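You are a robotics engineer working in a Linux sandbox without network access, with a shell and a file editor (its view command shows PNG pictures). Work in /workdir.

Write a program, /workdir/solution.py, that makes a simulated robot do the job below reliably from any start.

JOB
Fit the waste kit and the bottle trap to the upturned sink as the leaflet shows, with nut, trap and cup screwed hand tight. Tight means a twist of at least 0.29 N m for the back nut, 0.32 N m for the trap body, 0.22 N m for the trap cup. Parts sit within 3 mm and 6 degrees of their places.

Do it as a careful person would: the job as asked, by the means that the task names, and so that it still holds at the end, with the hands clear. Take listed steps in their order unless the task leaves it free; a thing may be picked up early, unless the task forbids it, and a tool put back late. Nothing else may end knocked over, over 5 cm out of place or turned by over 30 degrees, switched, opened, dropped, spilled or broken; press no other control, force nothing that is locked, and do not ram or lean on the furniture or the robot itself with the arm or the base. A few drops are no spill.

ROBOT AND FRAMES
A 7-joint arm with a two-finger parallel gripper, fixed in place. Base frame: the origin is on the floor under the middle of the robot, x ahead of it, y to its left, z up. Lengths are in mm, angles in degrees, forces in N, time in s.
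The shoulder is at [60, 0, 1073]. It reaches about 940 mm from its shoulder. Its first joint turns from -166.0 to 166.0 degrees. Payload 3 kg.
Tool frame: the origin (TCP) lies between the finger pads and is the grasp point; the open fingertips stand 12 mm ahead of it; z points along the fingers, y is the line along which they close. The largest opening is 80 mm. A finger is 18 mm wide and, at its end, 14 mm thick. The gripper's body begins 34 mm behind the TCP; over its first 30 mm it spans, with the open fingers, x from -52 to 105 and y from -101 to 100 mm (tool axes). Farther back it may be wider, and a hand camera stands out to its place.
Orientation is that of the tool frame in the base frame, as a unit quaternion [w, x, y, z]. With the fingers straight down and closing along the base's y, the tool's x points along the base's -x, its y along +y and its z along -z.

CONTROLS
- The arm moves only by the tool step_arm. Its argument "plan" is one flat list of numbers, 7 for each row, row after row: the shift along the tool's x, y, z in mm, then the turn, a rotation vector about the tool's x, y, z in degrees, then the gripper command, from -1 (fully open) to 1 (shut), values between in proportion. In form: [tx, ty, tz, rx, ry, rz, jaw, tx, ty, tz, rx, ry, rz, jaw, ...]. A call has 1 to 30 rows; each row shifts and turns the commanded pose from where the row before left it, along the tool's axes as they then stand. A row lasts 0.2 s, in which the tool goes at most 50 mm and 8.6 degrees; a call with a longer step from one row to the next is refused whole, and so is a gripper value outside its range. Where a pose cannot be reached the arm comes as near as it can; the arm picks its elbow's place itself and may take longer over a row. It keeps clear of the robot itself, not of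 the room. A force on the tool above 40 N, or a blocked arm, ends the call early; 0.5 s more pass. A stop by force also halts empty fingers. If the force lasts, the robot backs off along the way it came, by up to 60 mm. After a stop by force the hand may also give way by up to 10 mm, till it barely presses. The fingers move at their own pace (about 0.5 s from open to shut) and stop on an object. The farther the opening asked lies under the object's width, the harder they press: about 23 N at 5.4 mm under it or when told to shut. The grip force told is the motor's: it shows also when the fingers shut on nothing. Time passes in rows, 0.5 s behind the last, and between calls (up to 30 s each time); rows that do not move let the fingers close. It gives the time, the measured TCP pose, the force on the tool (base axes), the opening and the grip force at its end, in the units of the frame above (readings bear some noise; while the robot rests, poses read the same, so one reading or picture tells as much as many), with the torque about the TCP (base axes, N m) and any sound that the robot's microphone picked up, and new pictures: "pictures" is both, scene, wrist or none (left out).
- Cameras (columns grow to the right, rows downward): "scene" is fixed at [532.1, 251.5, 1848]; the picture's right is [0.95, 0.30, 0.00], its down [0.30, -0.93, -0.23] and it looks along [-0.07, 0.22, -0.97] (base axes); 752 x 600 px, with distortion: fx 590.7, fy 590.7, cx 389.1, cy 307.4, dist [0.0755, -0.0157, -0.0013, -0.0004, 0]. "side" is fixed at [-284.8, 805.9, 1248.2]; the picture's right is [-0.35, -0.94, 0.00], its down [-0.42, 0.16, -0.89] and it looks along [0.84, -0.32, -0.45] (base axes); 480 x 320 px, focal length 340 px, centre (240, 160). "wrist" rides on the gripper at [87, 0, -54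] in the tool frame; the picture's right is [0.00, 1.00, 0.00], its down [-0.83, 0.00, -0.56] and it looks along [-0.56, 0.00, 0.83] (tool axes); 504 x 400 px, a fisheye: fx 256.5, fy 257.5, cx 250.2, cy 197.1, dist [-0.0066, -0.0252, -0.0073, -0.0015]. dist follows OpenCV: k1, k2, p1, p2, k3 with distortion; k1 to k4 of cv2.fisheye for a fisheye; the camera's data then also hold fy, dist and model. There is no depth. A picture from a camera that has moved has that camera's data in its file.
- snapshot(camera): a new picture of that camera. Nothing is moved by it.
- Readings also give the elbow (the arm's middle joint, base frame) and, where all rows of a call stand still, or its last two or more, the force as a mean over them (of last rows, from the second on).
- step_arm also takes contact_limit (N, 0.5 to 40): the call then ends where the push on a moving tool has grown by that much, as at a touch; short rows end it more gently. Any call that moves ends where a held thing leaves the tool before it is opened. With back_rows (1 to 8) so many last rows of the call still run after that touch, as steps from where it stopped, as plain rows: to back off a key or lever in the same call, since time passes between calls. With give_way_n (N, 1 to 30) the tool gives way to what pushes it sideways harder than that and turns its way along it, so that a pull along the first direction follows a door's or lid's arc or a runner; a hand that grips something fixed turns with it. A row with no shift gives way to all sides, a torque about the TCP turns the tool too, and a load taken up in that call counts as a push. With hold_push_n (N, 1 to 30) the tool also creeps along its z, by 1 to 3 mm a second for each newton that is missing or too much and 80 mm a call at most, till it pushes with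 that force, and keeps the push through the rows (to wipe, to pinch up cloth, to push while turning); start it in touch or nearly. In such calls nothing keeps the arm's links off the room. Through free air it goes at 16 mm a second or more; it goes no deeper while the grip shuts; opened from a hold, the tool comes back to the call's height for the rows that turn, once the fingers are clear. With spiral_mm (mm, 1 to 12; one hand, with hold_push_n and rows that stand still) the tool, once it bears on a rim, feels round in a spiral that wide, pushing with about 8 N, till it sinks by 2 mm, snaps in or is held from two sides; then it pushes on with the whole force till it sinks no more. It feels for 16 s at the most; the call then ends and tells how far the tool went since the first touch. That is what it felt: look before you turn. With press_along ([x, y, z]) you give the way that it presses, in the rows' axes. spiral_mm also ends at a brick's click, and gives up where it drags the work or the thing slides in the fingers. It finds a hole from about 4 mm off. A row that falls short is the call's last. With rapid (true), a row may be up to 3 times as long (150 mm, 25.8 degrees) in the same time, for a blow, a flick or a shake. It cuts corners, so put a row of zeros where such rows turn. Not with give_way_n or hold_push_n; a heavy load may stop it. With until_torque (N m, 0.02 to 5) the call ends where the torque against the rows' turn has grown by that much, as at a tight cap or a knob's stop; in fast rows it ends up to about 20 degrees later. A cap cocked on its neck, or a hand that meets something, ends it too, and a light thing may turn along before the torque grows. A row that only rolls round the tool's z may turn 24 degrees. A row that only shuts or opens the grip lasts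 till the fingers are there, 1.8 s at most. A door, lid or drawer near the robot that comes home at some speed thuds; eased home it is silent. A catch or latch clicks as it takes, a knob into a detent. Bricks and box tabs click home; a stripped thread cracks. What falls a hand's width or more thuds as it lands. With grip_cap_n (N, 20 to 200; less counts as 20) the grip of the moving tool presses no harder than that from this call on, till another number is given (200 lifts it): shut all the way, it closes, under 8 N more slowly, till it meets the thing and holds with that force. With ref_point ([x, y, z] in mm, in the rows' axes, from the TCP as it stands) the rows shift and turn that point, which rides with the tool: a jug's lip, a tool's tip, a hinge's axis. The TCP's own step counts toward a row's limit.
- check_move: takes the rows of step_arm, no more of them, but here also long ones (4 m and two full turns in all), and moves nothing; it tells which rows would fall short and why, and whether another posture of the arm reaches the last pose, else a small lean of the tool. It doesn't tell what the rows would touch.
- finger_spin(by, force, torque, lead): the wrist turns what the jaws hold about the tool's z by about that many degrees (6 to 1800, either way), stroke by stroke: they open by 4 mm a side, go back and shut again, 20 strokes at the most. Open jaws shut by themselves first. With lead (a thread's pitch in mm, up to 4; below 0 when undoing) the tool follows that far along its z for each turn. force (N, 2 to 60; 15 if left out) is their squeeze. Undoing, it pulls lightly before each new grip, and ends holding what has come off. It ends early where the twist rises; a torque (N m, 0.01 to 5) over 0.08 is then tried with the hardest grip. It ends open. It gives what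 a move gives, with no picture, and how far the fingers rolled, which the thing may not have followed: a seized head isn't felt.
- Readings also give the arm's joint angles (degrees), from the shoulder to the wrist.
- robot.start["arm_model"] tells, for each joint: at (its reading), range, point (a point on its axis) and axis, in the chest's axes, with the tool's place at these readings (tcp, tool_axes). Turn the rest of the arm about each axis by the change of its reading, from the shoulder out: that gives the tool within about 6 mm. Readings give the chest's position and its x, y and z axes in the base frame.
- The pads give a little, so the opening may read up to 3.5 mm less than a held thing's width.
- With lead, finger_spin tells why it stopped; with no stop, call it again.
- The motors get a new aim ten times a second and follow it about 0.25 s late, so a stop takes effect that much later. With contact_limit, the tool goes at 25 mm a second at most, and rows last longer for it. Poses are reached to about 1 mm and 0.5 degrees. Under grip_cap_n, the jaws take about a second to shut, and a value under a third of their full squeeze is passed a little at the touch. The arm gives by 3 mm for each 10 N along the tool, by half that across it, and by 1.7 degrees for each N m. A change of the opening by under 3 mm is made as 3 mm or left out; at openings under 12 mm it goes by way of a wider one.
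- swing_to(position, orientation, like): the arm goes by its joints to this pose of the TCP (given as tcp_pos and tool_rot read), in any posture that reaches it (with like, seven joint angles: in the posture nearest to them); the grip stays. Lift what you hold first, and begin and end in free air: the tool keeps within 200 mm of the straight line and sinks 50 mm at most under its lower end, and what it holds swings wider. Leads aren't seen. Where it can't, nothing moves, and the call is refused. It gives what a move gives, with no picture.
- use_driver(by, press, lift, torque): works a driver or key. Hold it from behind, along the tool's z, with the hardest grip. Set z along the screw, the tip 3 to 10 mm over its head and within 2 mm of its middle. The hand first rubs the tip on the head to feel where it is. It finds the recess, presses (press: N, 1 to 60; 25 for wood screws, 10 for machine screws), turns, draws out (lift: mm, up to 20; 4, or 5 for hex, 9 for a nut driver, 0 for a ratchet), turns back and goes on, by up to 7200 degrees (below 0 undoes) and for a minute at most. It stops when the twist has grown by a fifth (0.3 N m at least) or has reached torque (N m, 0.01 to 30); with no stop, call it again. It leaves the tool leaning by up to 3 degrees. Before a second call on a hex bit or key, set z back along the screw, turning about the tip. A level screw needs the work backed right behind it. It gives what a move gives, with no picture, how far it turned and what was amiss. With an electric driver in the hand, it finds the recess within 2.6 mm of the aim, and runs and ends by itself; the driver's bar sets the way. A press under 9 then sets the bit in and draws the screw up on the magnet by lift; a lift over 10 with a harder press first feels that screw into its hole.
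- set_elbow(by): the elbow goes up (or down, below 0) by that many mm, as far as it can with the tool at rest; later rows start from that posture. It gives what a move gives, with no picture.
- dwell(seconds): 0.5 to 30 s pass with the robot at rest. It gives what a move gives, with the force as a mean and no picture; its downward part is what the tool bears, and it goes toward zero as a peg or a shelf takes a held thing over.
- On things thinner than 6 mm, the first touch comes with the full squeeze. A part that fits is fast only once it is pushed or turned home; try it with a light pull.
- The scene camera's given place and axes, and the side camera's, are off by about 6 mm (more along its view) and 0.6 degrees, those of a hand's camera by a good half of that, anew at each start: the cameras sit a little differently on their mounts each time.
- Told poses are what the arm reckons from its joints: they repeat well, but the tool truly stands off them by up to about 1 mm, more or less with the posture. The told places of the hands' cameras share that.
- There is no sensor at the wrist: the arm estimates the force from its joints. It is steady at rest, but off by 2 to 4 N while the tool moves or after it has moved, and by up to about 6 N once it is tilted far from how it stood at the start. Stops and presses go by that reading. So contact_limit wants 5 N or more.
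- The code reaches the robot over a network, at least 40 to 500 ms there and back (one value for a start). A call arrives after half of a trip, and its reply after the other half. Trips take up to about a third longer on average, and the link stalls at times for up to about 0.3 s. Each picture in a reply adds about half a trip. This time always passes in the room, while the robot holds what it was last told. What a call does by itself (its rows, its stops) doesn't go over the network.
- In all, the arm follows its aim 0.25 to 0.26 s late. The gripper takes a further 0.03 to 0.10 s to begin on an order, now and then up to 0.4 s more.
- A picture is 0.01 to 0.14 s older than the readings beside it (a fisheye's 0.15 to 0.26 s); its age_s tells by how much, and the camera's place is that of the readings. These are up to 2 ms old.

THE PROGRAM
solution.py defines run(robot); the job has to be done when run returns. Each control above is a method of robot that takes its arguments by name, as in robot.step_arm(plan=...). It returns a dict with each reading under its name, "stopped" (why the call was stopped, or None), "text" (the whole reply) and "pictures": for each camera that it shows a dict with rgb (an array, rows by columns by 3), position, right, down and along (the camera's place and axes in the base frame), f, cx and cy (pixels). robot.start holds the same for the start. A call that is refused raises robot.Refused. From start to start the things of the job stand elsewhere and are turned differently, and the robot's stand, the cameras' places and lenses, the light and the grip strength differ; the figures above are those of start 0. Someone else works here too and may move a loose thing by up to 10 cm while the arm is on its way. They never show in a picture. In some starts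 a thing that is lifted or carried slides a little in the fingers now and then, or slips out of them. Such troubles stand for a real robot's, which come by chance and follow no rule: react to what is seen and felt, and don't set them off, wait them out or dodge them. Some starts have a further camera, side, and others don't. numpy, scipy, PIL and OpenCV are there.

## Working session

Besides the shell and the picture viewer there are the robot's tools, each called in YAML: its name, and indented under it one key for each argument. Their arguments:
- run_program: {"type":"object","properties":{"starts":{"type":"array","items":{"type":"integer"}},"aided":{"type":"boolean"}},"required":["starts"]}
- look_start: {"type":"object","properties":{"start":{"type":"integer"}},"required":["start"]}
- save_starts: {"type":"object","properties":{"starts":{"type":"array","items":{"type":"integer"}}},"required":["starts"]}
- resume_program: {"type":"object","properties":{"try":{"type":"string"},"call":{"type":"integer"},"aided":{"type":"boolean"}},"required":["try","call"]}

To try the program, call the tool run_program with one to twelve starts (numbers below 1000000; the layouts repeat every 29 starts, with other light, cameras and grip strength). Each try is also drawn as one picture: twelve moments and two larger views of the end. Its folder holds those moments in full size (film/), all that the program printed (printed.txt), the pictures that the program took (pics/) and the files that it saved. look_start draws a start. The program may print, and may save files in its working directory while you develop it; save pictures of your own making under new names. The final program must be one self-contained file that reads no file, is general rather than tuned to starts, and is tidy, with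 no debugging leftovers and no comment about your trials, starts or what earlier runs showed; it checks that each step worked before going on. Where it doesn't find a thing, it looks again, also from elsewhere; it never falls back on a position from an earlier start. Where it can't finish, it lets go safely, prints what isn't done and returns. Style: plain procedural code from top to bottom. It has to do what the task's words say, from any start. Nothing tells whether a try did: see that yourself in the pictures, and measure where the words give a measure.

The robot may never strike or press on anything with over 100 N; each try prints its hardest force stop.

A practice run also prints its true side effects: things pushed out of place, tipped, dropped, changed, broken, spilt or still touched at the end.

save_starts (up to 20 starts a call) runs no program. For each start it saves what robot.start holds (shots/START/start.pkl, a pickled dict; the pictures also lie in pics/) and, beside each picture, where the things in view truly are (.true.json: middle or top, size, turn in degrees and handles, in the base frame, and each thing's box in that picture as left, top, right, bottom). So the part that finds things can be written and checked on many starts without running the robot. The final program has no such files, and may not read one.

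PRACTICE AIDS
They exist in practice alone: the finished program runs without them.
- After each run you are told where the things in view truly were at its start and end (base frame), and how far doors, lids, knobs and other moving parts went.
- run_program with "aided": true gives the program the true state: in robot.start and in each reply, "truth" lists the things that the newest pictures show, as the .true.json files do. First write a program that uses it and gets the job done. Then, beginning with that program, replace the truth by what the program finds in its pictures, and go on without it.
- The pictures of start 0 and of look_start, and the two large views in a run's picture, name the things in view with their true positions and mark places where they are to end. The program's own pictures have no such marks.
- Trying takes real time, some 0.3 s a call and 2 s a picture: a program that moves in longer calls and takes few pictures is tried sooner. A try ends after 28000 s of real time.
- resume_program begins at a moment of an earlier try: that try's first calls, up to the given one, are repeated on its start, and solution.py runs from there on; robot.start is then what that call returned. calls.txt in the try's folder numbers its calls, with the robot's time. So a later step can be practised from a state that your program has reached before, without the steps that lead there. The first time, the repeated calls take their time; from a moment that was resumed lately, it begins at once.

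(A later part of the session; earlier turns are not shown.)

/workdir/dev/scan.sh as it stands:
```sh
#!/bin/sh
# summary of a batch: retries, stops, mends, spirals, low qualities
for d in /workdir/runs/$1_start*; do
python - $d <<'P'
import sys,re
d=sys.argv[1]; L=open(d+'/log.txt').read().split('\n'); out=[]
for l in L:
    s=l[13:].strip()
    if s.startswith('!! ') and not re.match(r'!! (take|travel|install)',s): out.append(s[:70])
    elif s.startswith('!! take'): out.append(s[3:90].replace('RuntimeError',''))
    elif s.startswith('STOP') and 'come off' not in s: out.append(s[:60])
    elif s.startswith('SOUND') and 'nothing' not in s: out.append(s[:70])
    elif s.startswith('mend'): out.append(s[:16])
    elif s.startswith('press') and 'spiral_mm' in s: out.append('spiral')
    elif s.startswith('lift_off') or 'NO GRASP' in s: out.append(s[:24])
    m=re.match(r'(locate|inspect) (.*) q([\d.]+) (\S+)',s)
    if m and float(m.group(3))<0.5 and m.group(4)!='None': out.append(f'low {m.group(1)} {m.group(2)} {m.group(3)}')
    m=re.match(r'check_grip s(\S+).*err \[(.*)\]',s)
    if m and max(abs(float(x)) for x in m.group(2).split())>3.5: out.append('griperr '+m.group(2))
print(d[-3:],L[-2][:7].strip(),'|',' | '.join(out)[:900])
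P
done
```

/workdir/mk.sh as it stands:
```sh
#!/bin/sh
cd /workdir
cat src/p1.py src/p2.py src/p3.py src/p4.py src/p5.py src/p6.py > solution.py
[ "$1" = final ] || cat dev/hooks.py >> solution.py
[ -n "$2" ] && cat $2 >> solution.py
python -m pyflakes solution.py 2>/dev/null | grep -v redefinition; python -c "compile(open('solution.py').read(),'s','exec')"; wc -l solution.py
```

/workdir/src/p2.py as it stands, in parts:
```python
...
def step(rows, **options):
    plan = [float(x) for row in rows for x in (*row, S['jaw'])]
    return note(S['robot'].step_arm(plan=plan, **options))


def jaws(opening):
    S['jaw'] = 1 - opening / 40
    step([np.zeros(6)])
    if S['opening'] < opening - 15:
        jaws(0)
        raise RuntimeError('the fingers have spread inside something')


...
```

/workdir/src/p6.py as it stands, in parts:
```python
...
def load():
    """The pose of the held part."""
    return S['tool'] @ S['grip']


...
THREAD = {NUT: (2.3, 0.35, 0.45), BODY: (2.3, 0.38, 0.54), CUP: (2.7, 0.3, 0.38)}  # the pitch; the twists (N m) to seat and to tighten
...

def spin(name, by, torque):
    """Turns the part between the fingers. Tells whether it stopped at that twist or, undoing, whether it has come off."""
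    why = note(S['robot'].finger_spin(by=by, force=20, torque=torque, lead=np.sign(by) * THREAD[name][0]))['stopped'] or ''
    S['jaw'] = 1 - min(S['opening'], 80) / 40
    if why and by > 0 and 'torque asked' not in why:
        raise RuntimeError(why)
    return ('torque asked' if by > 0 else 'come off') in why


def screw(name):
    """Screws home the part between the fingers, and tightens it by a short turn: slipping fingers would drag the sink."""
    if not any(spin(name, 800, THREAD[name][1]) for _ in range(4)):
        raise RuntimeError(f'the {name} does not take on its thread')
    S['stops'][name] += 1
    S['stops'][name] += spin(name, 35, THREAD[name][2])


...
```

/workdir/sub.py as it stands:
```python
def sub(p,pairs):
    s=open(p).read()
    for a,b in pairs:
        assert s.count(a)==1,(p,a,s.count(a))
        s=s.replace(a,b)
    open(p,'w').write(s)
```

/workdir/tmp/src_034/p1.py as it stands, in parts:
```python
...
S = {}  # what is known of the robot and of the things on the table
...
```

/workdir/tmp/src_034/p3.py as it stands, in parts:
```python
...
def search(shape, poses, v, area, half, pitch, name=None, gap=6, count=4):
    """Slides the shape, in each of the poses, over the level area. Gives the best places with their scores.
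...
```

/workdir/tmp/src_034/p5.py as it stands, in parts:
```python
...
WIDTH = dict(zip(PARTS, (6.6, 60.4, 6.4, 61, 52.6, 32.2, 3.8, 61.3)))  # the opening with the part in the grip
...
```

run_program:
  starts: [179,191,192,193,194,195,196,197,198,199,200,201]
  aided: true

```text
start 179: the program ran to its end; ended at 997 s after 317 calls; force stops 0; side effects: none; picture: runs/038_start179/film.png
truly, at the start (base frame, mm): rubber seal middle [184.0, 622.0, 762.0], turned -45.0 degrees; overflow collar middle [141.0, 810.0, 762.0], turned 114.0 degrees; slip washer middle [254.0, 693.0, 762.0], turned -45.0 degrees; dip tube middle [742.0, 368.0, 789.0], turned 133.0 degrees; cup seal middle [544.0, 262.0, 762.0], turned -45.0 degrees; back nut middle [39.0, 657.0, 759.0], turned 128.0 degrees; trap body middle [808.0, 256.0, 776.0], turned -53.0 degrees; trap cup middle [667.0, 210.0, 777.0], turned 61.0 degrees; upturned sink middle [426.0, 507.0, 835.0], turned -45.0 degrees; sink kit board middle [403.0, 488.0, 750.0], turned -45.0 degrees
truly, at the end (base frame, mm): rubber seal middle [423.0, 507.0, 861.0], turned 11.0 degrees; overflow collar middle [436.0, 496.0, 873.0], turned -45.0 degrees; slip washer middle [423.0, 509.0, 885.0], turned -166.0 degrees; dip tube middle [424.0, 507.0, 974.0], turned -169.0 degrees; cup seal middle [423.0, 507.0, 980.0], turned 42.0 degrees; back nut middle [424.0, 508.0, 894.0], turned 20.0 degrees; trap body middle [435.0, 497.0, 946.0], turned -44.0 degrees; trap cup middle [424.0, 508.0, 1007.0], turned 122.0 degrees

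start 191: the program ran to its end; ended at 1217 s after 345 calls; force stops 0; side effects: none; picture: runs/038_start191/film.png
truly, at the start (base frame, mm): rubber seal middle [255.0, 552.0, 762.0], turned -45.0 degrees; overflow collar middle [192.0, 765.0, 761.0], turned 111.0 degrees; slip washer middle [325.0, 622.0, 762.0], turned -45.0 degrees; dip tube middle [660.0, 129.0, 789.0], turned 99.0 degrees; cup seal middle [615.0, 191.0, 762.0], turned -45.0 degrees; back nut middle [229.0, 461.0, 759.0], turned 151.0 degrees; trap body middle [711.0, 37.0, 776.0], turned -24.0 degrees; trap cup middle [436.0, 255.0, 777.0], turned -170.0 degrees; upturned sink middle [497.0, 436.0, 835.0], turned -45.0 degrees; sink kit board middle [474.0, 417.0, 750.0], turned -45.0 degrees
truly, at the end (base frame, mm): rubber seal middle [493.0, 437.0, 861.0], turned -159.0 degrees; overflow collar middle [505.0, 425.0, 873.0], turned -45.0 degrees; slip washer middle [493.0, 438.0, 885.0], turned -167.0 degrees; dip tube middle [493.0, 438.0, 974.0], turned -142.0 degrees; cup seal middle [493.0, 437.0, 980.0], turned 15.0 degrees; back nut middle [493.0, 437.0, 894.0], turned -94.0 degrees; trap body middle [504.0, 426.0, 946.0], turned -45.0 degrees; trap cup middle [493.0, 437.0, 1007.0], turned -109.0 degrees

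start 192: the program ran to its end; ended at 1198 s after 376 calls; force stops 0; side effects: none; picture: runs/038_start192/film.png
truly, at the start (base frame, mm): rubber seal middle [290.0, 446.0, 762.0], turned -45.0 degrees; overflow collar middle [288.0, 589.0, 762.0], turned -135.0 degrees; slip washer middle [360.0, 516.0, 762.0], turned -45.0 degrees; dip tube middle [713.0, 123.0, 789.0], turned -72.0 degrees; cup seal middle [651.0, 85.0, 762.0], turned -45.0 degrees; back nut middle [137.0, 574.0, 756.0], turned 67.0 degrees; trap body middle [784.0, 202.0, 780.0], turned -168.0 degrees; trap cup middle [750.0, -44.0, 777.0], turned -119.0 degrees
truly, at the end (base frame, mm): rubber seal middle [530.0, 334.0, 861.0], turned -154.0 degrees; overflow collar middle [544.0, 319.0, 873.0], turned -44.0 degrees; slip washer middle [531.0, 333.0, 885.0], turned 13.0 degrees; dip tube middle [530.0, 333.0, 974.0], turned -133.0 degrees; cup seal middle [530.0, 332.0, 980.0], turned -86.0 degrees; back nut middle [530.0, 333.0, 894.0], turned 24.0 degrees; trap body middle [541.0, 321.0, 946.0], turned -46.0 degrees; trap cup middle [530.0, 333.0, 1007.0], turned -88.0 degrees
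trap body: stopped in row 6: the held thing left the tool; the commanded pose is now the measured one

start 193: the program ran to its end; ended at 1013 s after 303 calls; force stops 0; side effects: none; picture: runs/038_start193/film.png
truly, at the start (base frame, mm): rubber seal middle [219.0, 658.0, 762.0], turned -45.0 degrees; overflow collar middle [144.0, 806.0, 762.0], turned -44.0 degrees; slip washer middle [290.0, 728.0, 762.0], turned -45.0 degrees; dip tube middle [791.0, 316.0, 789.0], turned -127.0 degrees; cup seal middle [580.0, 297.0, 762.0], turned -45.0 degrees; back nut middle [259.0, 489.0, 759.0], turned -157.0 degrees; trap body middle [675.0, 382.0, 780.0], turned 57.0 degrees; trap cup middle [713.0, 156.0, 774.0], turned 23.0 degrees; upturned sink middle [462.0, 542.0, 835.0], turned -45.0 degrees; sink kit board middle [438.0, 523.0, 750.0], turned -45.0 degrees
truly, at the end (base frame, mm): rubber seal middle [460.0, 543.0, 861.0], turned 21.0 degrees; overflow collar middle [472.0, 530.0, 873.0], turned -45.0 degrees; slip washer middle [460.0, 544.0, 885.0], turned -165.0 degrees; dip tube middle [460.0, 543.0, 974.0], turned -69.0 degrees; cup seal middle [459.0, 543.0, 980.0], turned 13.0 degrees; back nut middle [459.0, 544.0, 894.0], turned -74.0 degrees; trap body middle [471.0, 533.0, 946.0], turned -44.0 degrees; trap cup middle [459.0, 544.0, 1007.0], turned 81.0 degrees

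start 194: the program ran to its end; ended at 1062 s after 334 calls; force stops 0; side effects: none; picture: runs/038_start194/film.png
truly, at the start (base frame, mm): rubber seal middle [255.0, 622.0, 762.0], turned -45.0 degrees; overflow collar middle [199.0, 804.0, 762.0], turned -44.0 degrees; slip washer middle [325.0, 693.0, 762.0], turned -45.0 degrees; dip tube middle [677.0, 148.0, 789.0], turned -96.0 degrees; cup seal middle [615.0, 262.0, 762.0], turned -45.0 degrees; back nut middle [146.0, 682.0, 759.0], turned -127.0 degrees; trap body middle [505.0, 247.0, 779.0], turned 105.0 degrees; trap cup middle [770.0, 166.0, 777.0], turned 135.0 degrees; upturned sink middle [497.0, 507.0, 835.0], turned -45.0 degrees; sink kit board middle [474.0, 488.0, 750.0], turned -45.0 degrees
truly, at the end (base frame, mm): rubber seal middle [494.0, 508.0, 861.0], turned 19.0 degrees; overflow collar middle [508.0, 496.0, 873.0], turned -45.0 degrees; slip washer middle [494.0, 509.0, 885.0], turned -162.0 degrees; dip tube middle [495.0, 510.0, 974.0], turned 21.0 degrees; cup seal middle [494.0, 509.0, 980.0], turned 32.0 degrees; back nut middle [495.0, 509.0, 894.0], turned -105.0 degrees; trap body middle [506.0, 498.0, 946.0], turned -45.0 degrees; trap cup middle [495.0, 509.0, 1007.0], turned -107.0 degrees

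start 195: the program ran to its end; ended at 529 s after 248 calls; force stops 0; side effects: none; picture: runs/038_start195/film.png
truly, at the start (base frame, mm): rubber seal middle [78.0, 587.0, 762.0], turned -45.0 degrees; overflow collar middle [58.0, 822.0, 762.0], turned -6.0 degrees; slip washer middle [148.0, 658.0, 762.0], turned -45.0 degrees; dip tube middle [513.0, 204.0, 789.0], turned -158.0 degrees; cup seal middle [438.0, 226.0, 762.0], turned -45.0 degrees; back nut middle [-69.0, 688.0, 759.0], turned -174.0 degrees; trap body middle [662.0, 308.0, 779.0], turned -51.0 degrees; trap cup middle [465.0, 90.0, 777.0], turned 35.0 degrees; upturned sink middle [320.0, 472.0, 835.0], turned -45.0 degrees; sink kit board middle [297.0, 453.0, 750.0], turned -45.0 degrees
truly, at the end (base frame, mm): rubber seal middle [317.0, 472.0, 861.0], turned -135.0 degrees; overflow collar middle [330.0, 459.0, 873.0], turned -45.0 degrees; slip washer middle [318.0, 473.0, 885.0], turned 16.0 degrees; dip tube middle [513.0, 204.0, 789.0], turned -158.0 degrees; cup seal middle [438.0, 226.0, 762.0], turned -45.0 degrees; back nut middle [317.0, 473.0, 897.0], turned 52.0 degrees; trap body middle [663.0, 309.0, 779.0], turned -51.0 degrees; trap cup middle [465.0, 90.0, 777.0], turned 35.0 degrees; upturned sink middle [320.0, 471.0, 835.0], turned -45.0 degrees; sink kit board middle [297.0, 453.0, 750.0], turned -45.0 degrees; sink leaflet middle [608.0, 671.0, 873.0], turned -55.0 degrees
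back nut: the arm has no room for the strokes
back nut: the arm fell short
back nut: the arm fell short
back nut: the arm fell short
back nut: the arm fell short
back nut: the arm fell short
back nut: the arm fell short
back nut: the arm fell short
back nut: the arm fell short
back nut: the arm fell short
back nut: the arm fell short
back nut: the arm fell short
Stopped: the back nut could not be fitted. Not fitted: back nut, trap body, dip tube, cup seal, trap cup

start 196: the program ran to its end; ended at 1086 s after 325 calls; force stops 0; side effects: none; picture: runs/038_start196/film.png
truly, at the start (base frame, mm): rubber seal middle [325.0, 622.0, 762.0], turned -45.0 degrees; overflow collar middle [273.0, 697.0, 762.0], turned 41.0 degrees; slip washer middle [396.0, 693.0, 762.0], turned -45.0 degrees; dip tube middle [844.0, 73.0, 757.0], turned -138.0 degrees; cup seal middle [686.0, 262.0, 762.0], turned -45.0 degrees; back nut middle [380.0, 447.0, 759.0], turned 180.0 degrees; trap body middle [569.0, 258.0, 779.0], turned -19.0 degrees; trap cup middle [671.0, 153.0, 777.0], turned 154.0 degrees
truly, at the end (base frame, mm): rubber seal middle [564.0, 508.0, 861.0], turned -167.0 degrees; overflow collar middle [579.0, 496.0, 873.0], turned -45.0 degrees; dip tube middle [565.0, 508.0, 974.0], turned -111.0 degrees; cup seal middle [565.0, 508.0, 980.0], turned 42.0 degrees; back nut middle [565.0, 509.0, 894.0], turned -128.0 degrees; trap body middle [576.0, 497.0, 946.0], turned -45.0 degrees; trap cup middle [565.0, 509.0, 1007.0], turned 105.0 degrees

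start 197: the program ran to its end; ended at 1101 s after 360 calls; force stops 0; side effects: none; picture: runs/038_start197/film.png
truly, at the start (base frame, mm): rubber seal middle [325.0, 552.0, 762.0], turned -45.0 degrees; overflow collar middle [159.0, 626.0, 762.0], turned 46.0 degrees; slip washer middle [396.0, 622.0, 762.0], turned -45.0 degrees; dip tube middle [719.0, 261.0, 789.0], turned 83.0 degrees; cup seal middle [686.0, 191.0, 762.0], turned -45.0 degrees; back nut middle [215.0, 532.0, 759.0], turned -134.0 degrees; trap body middle [915.0, 299.0, 774.0], turned -13.0 degrees; trap cup middle [798.0, 67.0, 777.0], turned 92.0 degrees; upturned sink middle [568.0, 436.0, 835.0], turned -45.0 degrees; sink kit board middle [544.0, 417.0, 750.0], turned -45.0 degrees
truly, at the end (base frame, mm): rubber seal middle [565.0, 438.0, 861.0], turned -161.0 degrees; overflow collar middle [578.0, 425.0, 873.0], turned -45.0 degrees; slip washer middle [564.0, 439.0, 885.0], turned 8.0 degrees; dip tube middle [565.0, 438.0, 974.0], turned 46.0 degrees; cup seal middle [565.0, 438.0, 980.0], turned 10.0 degrees; back nut middle [565.0, 438.0, 894.0], turned 69.0 degrees; trap body middle [576.0, 427.0, 946.0], turned -46.0 degrees; trap cup middle [565.0, 438.0, 1007.0], turned 37.0 degrees

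start 198: the program ran to its end; ended at 1114 s after 353 calls; force stops 0; side effects: none; picture: runs/038_start198/film.png
truly, at the start (base frame, mm): rubber seal middle [290.0, 516.0, 762.0], turned -45.0 degrees; overflow collar middle [201.0, 617.0, 762.0], turned -89.0 degrees; slip washer middle [361.0, 587.0, 762.0], turned -45.0 degrees; dip tube middle [816.0, 83.0, 789.0], turned -20.0 degrees; cup seal middle [651.0, 156.0, 762.0], turned -45.0 degrees; back nut middle [445.0, 660.0, 759.0], turned -81.0 degrees; trap body middle [766.0, 267.0, 780.0], turned 170.0 degrees; trap cup middle [907.0, 137.0, 774.0], turned -108.0 degrees; upturned sink middle [533.0, 401.0, 835.0], turned -45.0 degrees; sink kit board middle [509.0, 382.0, 750.0], turned -45.0 degrees
truly, at the end (base frame, mm): rubber seal middle [529.0, 402.0, 861.0], turned -163.0 degrees; overflow collar middle [541.0, 388.0, 873.0], turned -45.0 degrees; slip washer middle [529.0, 403.0, 885.0], turned 21.0 degrees; dip tube middle [529.0, 402.0, 974.0], turned 100.0 degrees; cup seal middle [528.0, 401.0, 980.0], turned 13.0 degrees; back nut middle [528.0, 402.0, 894.0], turned -148.0 degrees; trap body middle [539.0, 391.0, 946.0], turned -46.0 degrees; trap cup middle [528.0, 402.0, 1007.0], turned 16.0 degrees

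start 199: the program ran to its end; ended at 1068 s after 324 calls; force stops 0; side effects: none; picture: runs/038_start199/film.png
truly, at the start (base frame, mm): rubber seal middle [219.0, 587.0, 762.0], turned -45.0 degrees; overflow collar middle [222.0, 792.0, 762.0], turned -108.0 degrees; slip washer middle [290.0, 658.0, 762.0], turned -45.0 degrees; dip tube middle [803.0, 226.0, 789.0], turned 11.0 degrees; cup seal middle [580.0, 226.0, 762.0], turned -45.0 degrees; back nut middle [103.0, 631.0, 759.0], turned -107.0 degrees; trap body middle [757.0, 303.0, 780.0], turned 143.0 degrees; trap cup middle [409.0, 264.0, 777.0], turned -99.0 degrees; upturned sink middle [462.0, 471.0, 835.0], turned -45.0 degrees; sink kit board middle [438.0, 453.0, 750.0], turned -45.0 degrees
truly, at the end (base frame, mm): rubber seal middle [459.0, 473.0, 861.0], turned 10.0 degrees; overflow collar middle [472.0, 459.0, 873.0], turned -45.0 degrees; slip washer middle [459.0, 472.0, 885.0], turned -161.0 degrees; dip tube middle [459.0, 473.0, 974.0], turned 129.0 degrees; cup seal middle [459.0, 472.0, 980.0], turned 14.0 degrees; back nut middle [459.0, 473.0, 894.0], turned -173.0 degrees; trap body middle [470.0, 461.0, 946.0], turned -45.0 degrees; trap cup middle [459.0, 473.0, 1007.0], turned -67.0 degrees

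start 200: the program ran to its end; ended at 1179 s after 355 calls; force stops 0; side effects: none; picture: runs/038_start200/film.png
truly, at the start (base frame, mm): rubber seal middle [78.0, 658.0, 762.0], turned -45.0 degrees; overflow collar middle [86.0, 523.0, 762.0], turned -20.0 degrees; slip washer middle [148.0, 728.0, 762.0], turned -45.0 degrees; dip tube middle [407.0, 212.0, 789.0], turned -120.0 degrees; cup seal middle [438.0, 297.0, 762.0], turned -45.0 degrees; back nut middle [-7.0, 734.0, 759.0], turned 70.0 degrees; trap body middle [707.0, 318.0, 776.0], turned -65.0 degrees; trap cup middle [564.0, 146.0, 773.0], turned 75.0 degrees; upturned sink middle [320.0, 542.0, 835.0], turned -45.0 degrees; sink kit board middle [297.0, 523.0, 750.0], turned -45.0 degrees
truly, at the end (base frame, mm): rubber seal middle [318.0, 545.0, 861.0], turned -136.0 degrees; overflow collar middle [332.0, 532.0, 873.0], turned -45.0 degrees; slip washer middle [319.0, 545.0, 885.0], turned 48.0 degrees; dip tube middle [319.0, 544.0, 974.0], turned -61.0 degrees; cup seal middle [319.0, 544.0, 980.0], turned 38.0 degrees; back nut middle [319.0, 544.0, 894.0], turned 122.0 degrees; trap body middle [330.0, 533.0, 946.0], turned -45.0 degrees; trap cup middle [319.0, 544.0, 1007.0], turned 137.0 degrees

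start 201: the program ran to its end; ended at 1074 s after 349 calls; force stops 0; side effects: none; picture: runs/038_start201/film.png
truly, at the start (base frame, mm): rubber seal middle [184.0, 622.0, 762.0], turned -45.0 degrees; overflow collar middle [110.0, 806.0, 762.0], turned -45.0 degrees; slip washer middle [255.0, 693.0, 762.0], turned -45.0 degrees; dip tube middle [622.0, 185.0, 789.0], turned -116.0 degrees; cup seal middle [544.0, 262.0, 762.0], turned -45.0 degrees; back nut middle [190.0, 480.0, 759.0], turned -141.0 degrees; trap body middle [684.0, 378.0, 780.0], turned -136.0 degrees; trap cup middle [759.0, 334.0, 777.0], turned 113.0 degrees
truly, at the end (base frame, mm): rubber seal middle [423.0, 506.0, 861.0], turned 19.0 degrees; overflow collar middle [436.0, 494.0, 873.0], turned -45.0 degrees; slip washer middle [423.0, 505.0, 885.0], turned -160.0 degrees; dip tube middle [424.0, 506.0, 974.0], turned -55.0 degrees; cup seal middle [424.0, 505.0, 980.0], turned 14.0 degrees; back nut middle [423.0, 506.0, 894.0], turned -85.0 degrees; trap body middle [434.0, 495.0, 946.0], turned -45.0 degrees; trap cup middle [423.0, 506.0, 1007.0], turned 176.0 degrees
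```

```bash
cd /workdir; dev/scan.sh 038 | grep -v ^195; awk '/slip washer DONE/{f=1} f' runs/038_start195/log.txt | cut -c1-230 | head -20; grep -h "spin (" runs/03[578]*/log.txt | sed 's/.*j\[//; s/\].*//' | awk '{print $3+0}' | sort -n | awk '{a[NR]=$1} END{print a[1],a[2],a[3],a[5],a[10],a[int(NR/2)],a[NR-10],a[NR-3],a[NR-1],a[NR]}'
```

```text
179 997 | mend rubber seal
191 1217 | mend rubber seal
192 1198 | mend slip washer | STOP stopped in row 6: the held thing left the tool; the com | mend cup seal v9
193 1013 | 
194 1062 | mend cup seal v7
196 1086 | 
197 1100 | mend rubber seal | mend slip washer
198 1114 | mend rubber seal
199 1068 | mend rubber seal
200 1178 | mend rubber seal | mend trap body v
201 1074 | mend rubber seal
   327 c146  install === slip washer DONE cpu 45 v45
   327 c146   plan back nut tilt0 lean0 m48 room2.3 z7 v45
   344 c152    creep left 0.0  v46
   347 c155    check_grip s0.65 w60.2 [-0.3  0.2  7.4] h-74.8 l179.6 err [-0.2 -0.2  0.9] y-174.0 t0 v47
   354 c157   check_grip s0.68 w60.2 [-0.5  0.2  7.7] h-74.8 l179.7 err [-0.7  0.2  0.2] y-114.0 t1 v48
   354 c157   find_stack s0.72 [316.9 473.4 851.9] h-44.9 l0.0 TRUE [320.0, 471.0, 835.0] y-45.0 t0 v48
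   357 c159   check_grip s0.65 w60.2 [-0.7  0.3  8. ] h-74.8 l179.8 err [-0.2  0.3 -0.2] y-114.0 t0 v49
   362 c162   creep left 6.1 part [ 0.3  0.3 51.1] h59.8 l0.1 v49
   414 c163   spin ('back nut', 800, 0.35) False ['fingers rolled: 800.0'] [ 0.8 -0.1 53.1] w76.5 j[ 73.  13. -11. 130.   6.  37.  17.] v49
   446 c164      STOP the arm has no room for the strokes [317.4 472.9 904.6] F [1.6, 0.4, 0.6]
   446 c164   !! spin back nut: RuntimeError the arm has no room for the strokes q 0.66 w 61.0 v49
   451 c169   recover  v49
   453 c172    !! travel : RuntimeError the arm fell short q 0.66 w 74.5 v49
   453 c172   !! inspect back nut: RuntimeError the arm fell short q 0.66 w 74.5 v49
   458 c176   recover  v49
   460 c179    !! travel : RuntimeError the arm fell short q 0.66 w 74.5 v49
   460 c179   !! inspect back nut: RuntimeError the arm fell short q 0.66 w 74.5 v49
   464 c183   recover  v49
   467 c186    !! travel : RuntimeError the arm fell short q 0.66 w 74.5 v49
   467 c186   !! inspect back nut: RuntimeError the arm fell short q 0.66 w 74.5 v49
-85 -35 -34 -29 -24 16 32 34 41 41
```

View /workdir/runs/038_start195/film.png

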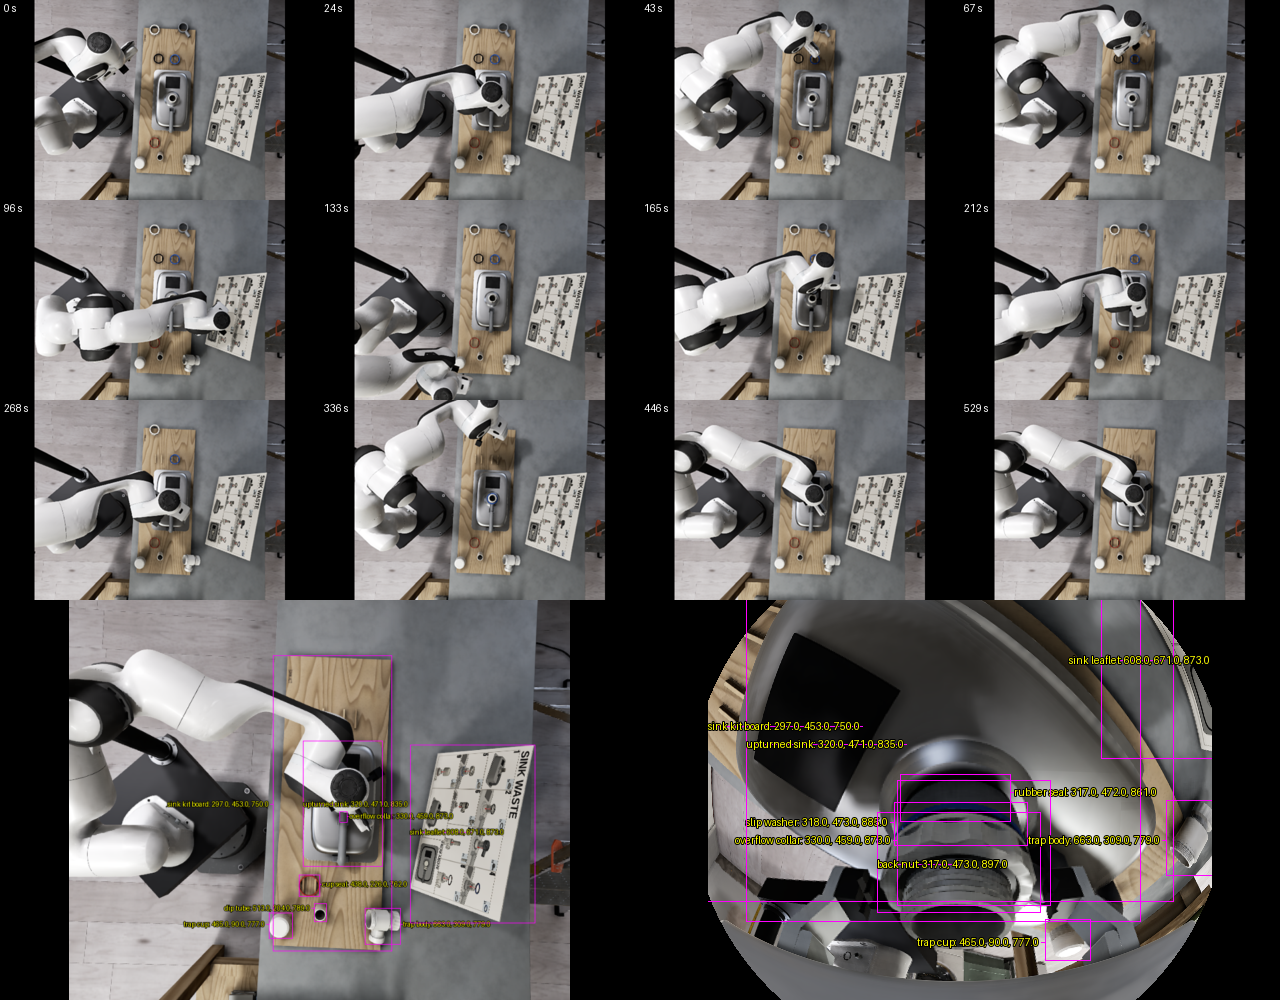

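```bash
cd /workdir && grep -n "spin" runs/038_start195/calls.txt; sed -n 160,175p runs/038_start195/calls.txt; grep -H "spin (" runs/03[0-8]*/log.txt | sed 's/runs.//; s/.log.txt.*spin//; s/\[.fingers rolled.*j\[/ /; s/\].*//' | awk '{n=NF; j3=$(n-4)+0; j6=$(n-1)+0; if (j3>36||j3<-30||j6<45) print}' | head -40; python - <<'E'
import pickle
s=pickle.load(open('/workdir/shots/0/start.pkl','rb')); print(s['arm_model']['range'])
E
cat > solution.py <<'E'
def run(robot):
    r=robot.start
    print(r['joint angles'],r['tcp_pos'],r['tool_rot'],r['elbow'],r['gripper_width'])
    print(r['text'][:600])
    print(robot.check_move(plan=[0,0,-40,0,0,0,-0.8])['text'])
    r=robot.step_arm(plan=[0,0,0,0,0,0,-0.85])
    r=robot.step_arm(plan=[0,0,-12,0,0,0,-0.85]*2)
    print(r['joint angles'],r['tcp_pos'],r['stopped'],r['text'][:500])
    for i in range(3):
        try:
            r=robot.set_elbow(by=100)
            print(r['joint angles'],r['tcp_pos'],r['elbow'],r['stopped'],r['text'][:200])
        except robot.Refused as e: print(e)
    r=robot.step_arm(plan=[0,0,-12,0,0,0,-0.85]*2)
    print(r['joint angles'],r['tcp_pos'],r['stopped'])
E
```

```text
162:162 414.3 s finger_spin
163:163 445.5 s finger_spin
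160 361.4 s step_arm
161 362.4 s step_arm
162 414.3 s finger_spin
163 445.5 s finger_spin
164 447.6 s dwell
165 448.5 s step_arm
166 449.3 s step_arm
167 450.0 s step_arm
168 450.8 s step_arm
169 451.7 s step_arm
170 452.5 s set_elbow
171 453.3 s step_arm
172 455.4 s dwell
173 456.1 s step_arm
174 456.9 s step_arm
175 457.7 s step_arm
030_start131 ('back nut', 800, 0.35) False  100.  54. -70. 108.  58.  64. 119.
030_start131 ('back nut', 800, 0.35) True   82.  33. -45. 110.  32.  50.  40.
030_start131 ('back nut', 35, 0.45) True   82.  33. -45. 110.  31.  49.  40.
030_start134 ('back nut', 800, 0.35) False   54.  19. -19. 121.   7.  42.  22.
030_start134 ('back nut', 800, 0.35) True   70.  23. -35. 120.  16.  44.  63.
030_start134 ('back nut', 35, 0.45) True   69.  22. -35. 121.  16.  43.  64.
030_start137 ('back nut', 800, 0.35) False   42.  13.  19. 130.  -8.  38.  28.
030_start137 ('back nut', 800, 0.35) True   20.  17.  42. 129. -19.  40. -98.
030_start137 ('back nut', 35, 0.45) True   20.  17.  41. 129. -18.  39. -95.
031_start141 ('back nut', 800, 0.35) True   62.  25. -12. 112.   5.  44.  64.
031_start141 ('back nut', 35, 0.45) True   64.  25. -14. 112.   6.  44.  77.
031_start142 ('back nut', 800, 0.35) False   75.  22. -10. 116.   4.  42.  23.
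031_start142 ('back nut', 800, 0.35) True   86.  24. -22. 116.  12.  43.  75.
031_start142 ('back nut', 35, 0.45) True   85.  23. -21. 116.  11.  43.  76.
031_start143 ('back nut', 800, 0.35) False   65.  25. -11. 111.   4.  44.  14.
031_start143 ('back nut', 800, 0.35) True   60.  25.  -5. 111.   1.  43.  58.
031_start143 ('back nut', 35, 0.45) True   62.  25.  -8. 110.   2.  44.  76.
032_start147 ('back nut', 800, 0.35) False   43.  10.   8. 133.  -1.  38.  27.
032_start147 ('back nut', 800, 0.35) True   25.  11.  26. 133.  -7.  37. -46.
032_start147 ('back nut', 35, 0.45) True   25.  11.  25. 133.  -7.  37. -42.
032_start148 ('back nut', 800, 0.35) False   29.  18.   6. 122.  -4.  41.  29.
032_start148 ('back nut', 800, 0.35) True   16.  19.  20. 122. -10.  40. -39.
032_start148 ('back nut', 35, 0.45) True   16.  19.  19. 121. -10.  41. -34.
034_start160 ('back nut', 800, 0.35) False   46.  24.  -6. 112.   5.  44.  29.
034_start160 ('back nut', 800, 0.35) False  102.  56. -73. 108.  61.  65. 117.
034_start160 ('back nut', 800, 0.35) True   86.  35. -49. 111.  34.  50.  42.
034_start160 ('back nut', 35, 0.45) True   85.  35. -49. 110.  34.  50.  44.
034_start166 ('back nut', 800, 0.35) False   44.  13.  17. 130.  -7.  38.  14.
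034_start166 ('back nut', 800, 0.35) False   48.  12.  14. 129.  -6.  39.  93.
034_start166 ('back nut', 800, 0.35) False   34.  14.  28. 129. -12.  39.  -2.
034_start166 ('back nut', 800, 0.35) False   43.  13.  19. 129.  -9.  41.  76.
034_start166 ('back nut', 800, 0.35) False   38.  14.  23. 130.  -8.  37.  12.
034_start166 ('back nut', 800, 0.35) False   46.  13.  15. 130.  -5.  37.  91.
034_start166 ('back nut', 800, 0.35) False   33.  14.  28. 130. -10.  38.  -5.
034_start166 ('back nut', 800, 0.35) False   43.  13.  18. 130.  -6.  38.  73.
034_start166 ('back nut', 800, 0.35) False   39.  14.  22. 130.  -8.  37.  13.
034_start166 ('back nut', 800, 0.35) False   46.  13.  15. 130.  -5.  37.  91.
034_start166 ('back nut', 800, 0.35) False   33.  14.  28. 130. -11.  38.  -5.
034_start166 ('back nut', 800, 0.35) False   43.  13.  18. 130.  -7.  38.  74.
034_start166 ('back nut', 800, 0.35) False   38.  14.  23. 129.  -8.  39.  13.
[[-164.0, 164.0], [-99.0, 99.0], [-164.0, 164.0], [6.0, 174.0], [-164.0, 164.0], [-33.0, 179.0], [-209.0, 119.0]]
```

resume_program:
  try: "runs/038_start195"
  call: 163

```text
start 195: the program ran to its end; ended at 451 s after 7 calls; force stops 0; side effects: none; picture: runs/039_start195/film.png
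truly, at the start (base frame, mm): rubber seal middle [78.0, 587.0, 762.0], turned -45.0 degrees; overflow collar middle [58.0, 822.0, 762.0], turned -6.0 degrees; slip washer middle [148.0, 658.0, 762.0], turned -45.0 degrees; dip tube middle [513.0, 204.0, 789.0], turned -158.0 degrees; cup seal middle [438.0, 226.0, 762.0], turned -45.0 degrees; back nut middle [-69.0, 688.0, 759.0], turned -174.0 degrees; trap body middle [662.0, 308.0, 779.0], turned -51.0 degrees; trap cup middle [465.0, 90.0, 777.0], turned 35.0 degrees; upturned sink middle [320.0, 472.0, 835.0], turned -45.0 degrees; sink kit board middle [297.0, 453.0, 750.0], turned -45.0 degrees
truly, at the end (base frame, mm): rubber seal middle [317.0, 472.0, 861.0], turned -135.0 degrees; overflow collar middle [330.0, 459.0, 873.0], turned -45.0 degrees; slip washer middle [318.0, 473.0, 885.0], turned 16.0 degrees; dip tube middle [513.0, 204.0, 789.0], turned -158.0 degrees; cup seal middle [438.0, 226.0, 762.0], turned -45.0 degrees; back nut middle [317.0, 473.0, 897.0], turned 52.0 degrees; trap body middle [663.0, 309.0, 779.0], turned -51.0 degrees; trap cup middle [465.0, 90.0, 777.0], turned 35.0 degrees; upturned sink middle [320.0, 471.0, 835.0], turned -45.0 degrees; sink kit board middle [297.0, 453.0, 750.0], turned -45.0 degrees; sink leaflet middle [608.0, 671.0, 873.0], turned -55.0 degrees
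[136.8, 55.1, -81.2, 125.0, 65.4, 64.1, 118.8] [317.2, 473.1, 904.5] [-0.009, 0.76, 0.65, 0.007] [-77.8, 241.9, 1243.9] 61.0
t: 445.5
tcp_pos: [317.2, 473.1, 904.5]
tool_rot: [-0.009, 0.76, 0.65, 0.007]
wrist_force: [1.6, 0.4, 0.6]
torque: [0.02, -0.01, 0.07]
gripper_width: 61.0
grasp_force: 18.5
joint angles: [136.8, 55.1, -81.2, 125.0, 65.4, 64.1, 118.8]
elbow: [-77.8, 241.9, 1243.9]
chest position: [0.1, 0.0, 1072.9]
chest axes: [[1.0, 0.0, 0.0], [0.0, 1.0, 0.0], [0.0, 0.0, 1.0]]
fingers rolled: 112.0
strokes: 8
stopped: the arm has no room for the strokes
would fall short: row 1 (row 1: the arm would meet the robot's body; short by 39.0 mm and 0.0 degrees; another posture of the arm reaches the last pose)
[136.8, 55.1, -81.2, 125.0, 65.4, 64.1, 118.8] [317.2, 473.1, 904.5] None t: 447.5
tcp_pos: [317.2, 473.1, 904.5]
tool_rot: [-0.009, 0.76, 0.65, 0.007]
wrist_force: [1.7, 0.7, 0.8]
torque: [0.02, 0.05, 0.07]
gripper_width: 74.0
grasp_force: 0.0
joint angles: [136.8, 55.1, -81.2, 125.0, 65.4, 64.1, 118.8]
elbow: [-77.8, 241.9, 1243.9]
out of reach, approached as far as the arm can: row 1 (row 1: the arm would meet the robot's body; short by 12.0 mm and 0.0 degrees)
joints allow a turn about the tool's z of: [0.0, -360.0]
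chest position: [0.1, 0.0, 1072.9]
chest axes: [
[136.8, 55.1, -81.2, 125.0, 65.4, 64.1, 118.8] [317.2, 473.1, 904.5] [-77.8, 241.9, 1243.9] None t: 448.3
tcp_pos: [317.2, 473.1, 904.5]
tool_rot: [-0.009, 0.76, 0.65, 0.007]
wrist_force: [1.8, 0.7, 0.8]
torque: [0.04, 0.03, 0.06]
gripper_width: 74.0
grasp_force: 0.0
joint angles: [136.8, 55.1, -
[136.8, 55.1, -81.2, 125.0, 65.4, 64.1, 118.8] [317.2, 473.1, 904.5] [-77.8, 241.9, 1243.9] None t: 449.2
tcp_pos: [317.2, 473.1, 904.5]
tool_rot: [-0.009, 0.76, 0.65, 0.007]
wrist_force: [1.7, 0.7, 0.8]
torque: [0.02, 0.02, 0.08]
gripper_width: 74.0
grasp_force: 0.0
joint angles: [136.8, 55.1, -
[136.8, 55.1, -81.2, 125.0, 65.4, 64.1, 118.8] [317.2, 473.1, 904.5] [-77.8, 241.9, 1243.9] None t: 450.1
tcp_pos: [317.2, 473.1, 904.5]
tool_rot: [-0.009, 0.76, 0.65, 0.007]
wrist_force: [1.7, 0.6, 0.8]
torque: [0.03, 0.02, 0.06]
gripper_width: 74.0
grasp_force: 0.0
joint angles: [136.8, 55.1, -
[136.8, 55.1, -81.2, 125.0, 65.4, 64.1, 118.8] [317.2, 473.1, 904.5] None
```

```bash
cd /workdir && cat > solution.py <<'E'
def run(robot):
    r=robot.step_arm(plan=[0,0,0,0,0,0,-0.85])
    r=robot.step_arm(plan=[0,0,0,0,0,-20,-0.85]*11)
    print(r['joint angles'],r['tcp_pos'],r['stopped'],r['t'])
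    r=robot.finger_spin(by=800,force=20,torque=0.35,lead=2.3)
    print(r['joint angles'],r['tcp_pos'],r['stopped'],r['t'],r['text'][-90:])
    r=robot.step_arm(plan=[0,0,-12,0,0,0,-0.9]*4)
    print(r['joint angles'],r['tcp_pos'],r['stopped'])
    r=robot.set_elbow(by=100)
    print(r['joint angles'],r['tcp_pos'],r['elbow'],r['stopped'])
E
```

```text
(no output)
```

resume_program:
  try: "runs/038_start195"
  call: 163

```text
start 195: the program ran to its end; ended at 492 s after 5 calls; force stops 0; side effects: none; picture: runs/040_start195/film.png
truly, at the start (base frame, mm): rubber seal middle [78.0, 587.0, 762.0], turned -45.0 degrees; overflow collar middle [58.0, 822.0, 762.0], turned -6.0 degrees; slip washer middle [148.0, 658.0, 762.0], turned -45.0 degrees; dip tube middle [513.0, 204.0, 789.0], turned -158.0 degrees; cup seal middle [438.0, 226.0, 762.0], turned -45.0 degrees; back nut middle [-69.0, 688.0, 759.0], turned -174.0 degrees; trap body middle [662.0, 308.0, 779.0], turned -51.0 degrees; trap cup middle [465.0, 90.0, 777.0], turned 35.0 degrees; upturned sink middle [320.0, 472.0, 835.0], turned -45.0 degrees; sink kit board middle [297.0, 453.0, 750.0], turned -45.0 degrees
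truly, at the end (base frame, mm): rubber seal middle [317.0, 472.0, 861.0], turned -135.0 degrees; overflow collar middle [330.0, 459.0, 873.0], turned -45.0 degrees; slip washer middle [318.0, 473.0, 885.0], turned 16.0 degrees; dip tube middle [513.0, 204.0, 789.0], turned -158.0 degrees; cup seal middle [438.0, 226.0, 762.0], turned -45.0 degrees; back nut middle [317.0, 473.0, 894.0], turned -117.0 degrees; trap body middle [663.0, 309.0, 779.0], turned -51.0 degrees; trap cup middle [465.0, 90.0, 777.0], turned 35.0 degrees; upturned sink middle [320.0, 471.0, 835.0], turned -45.0 degrees; sink kit board middle [297.0, 453.0, 750.0], turned -45.0 degrees; sink leaflet middle [608.0, 671.0, 873.0], turned -55.0 degrees
[118.0, 22.5, -56.7, 128.8, 30.4, 41.3, -81.5] [317.6, 473.2, 904.8] None 449.4
[86.3, 14.1, -24.7, 129.8, 10.4, 37.6, 46.2] [316.7, 472.5, 901.2] the twist at the wrist rose to the torque asked for 489.2 gers rolled: 512.0
strokes: 5
stopped: the twist at the wrist rose to the torque asked for
[86.7, 8.3, -25.5, 128.6, 5.9, 43.8, 49.4] [316.8, 472.4, 949.5] None
[86.6, 8.4, -25.5, 128.6, 5.9, 43.7, 49.4] [317.0, 472.5, 949.1] [101.9, 117.0, 1375.1] None
```

```bash
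cd /workdir && python - <<'E'
import glob,re,collections
import numpy as np
D=collections.defaultdict(list)
for f in glob.glob('runs/03[2578]*/log.txt'):
    seen=set()
    for l in open(f):
        m=re.search(r"spin \('(.*?)', 800.* False.*j\[(.*)\]",l)
        if m and m.group(1) not in seen:
            seen.add(m.group(1)); D[m.group(1)].append(float(m.group(2).split()[-1]))
for k,v in D.items(): print(k,np.sort(v).astype(int))
E
python - <<'E'
import sys; sys.path.insert(0,'/workdir')
from sub import sub
sub('/workdir/src/p6.py',[
('''def spin(name, by, torque):
    """Turns the part between the fingers. Tells whether it stopped at that twist or, undoing, whether it has come off."""
''','''def wind_back(name, by):
    """Rolls the open hand back if the arm's last joint has no room for a stroke: else the elbow would swing out."""
    way, roll = np.sign(by), S['reply']['joint angles'][6] - S['range'][:, 6].mean()
    if way * roll + min(abs(by), 145) > 155:
        jaws(WIDTH[name] + 14)
        if step([(0, 0, 0, 0, 0, (-75 * way - roll) / 14)] * 14)['stopped']:
            raise RuntimeError(S['reply']['stopped'])


def spin(name, by, torque):
    """Turns the part between the fingers. Tells whether it stopped at that twist or, undoing, whether it has come off."""
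    wind_back(name, by)
''')])
E
```

```text
back nut [ 5  9 11 12 12 12 13 13 13 14 14 15 16 17 17 18 18 20 20 20 20 20 21 21
 21 21 22 22 22 24 26 26 26 27 28 29 29 30 30 30 30 31 34]
trap body [71 72 72 72 75 76 76 76 77 77 79 80 80 82 83 83 84 84 84 85 85 86 87 87
 87 87 88 88 89 89 89 89 90 91 91 92 92 93 96 97 98]
trap cup [ 11  11  17  17  17  17  18  18  18  18  18  18  19  19  19  19  19  20
  20  22  22  23  24  25  26  26  27  27  27  28  28  28  28  28  28  28
  28  29  29  29 118]
```

```bash
cd /workdir && python - <<'E'
from sub import sub
sub('/workdir/src/p6.py',[
("min(abs(by), 145) > 155:","min(abs(by), 145) > 140:"),
("    if not any(spin(name, 800, THREAD[name][1]) for _ in range(4)):","    if not any(spin(name, by, THREAD[name][1]) for by in (60, 800, 800, 800)):"),
])
E
./mk.sh
```

```text
1518 solution.py
```

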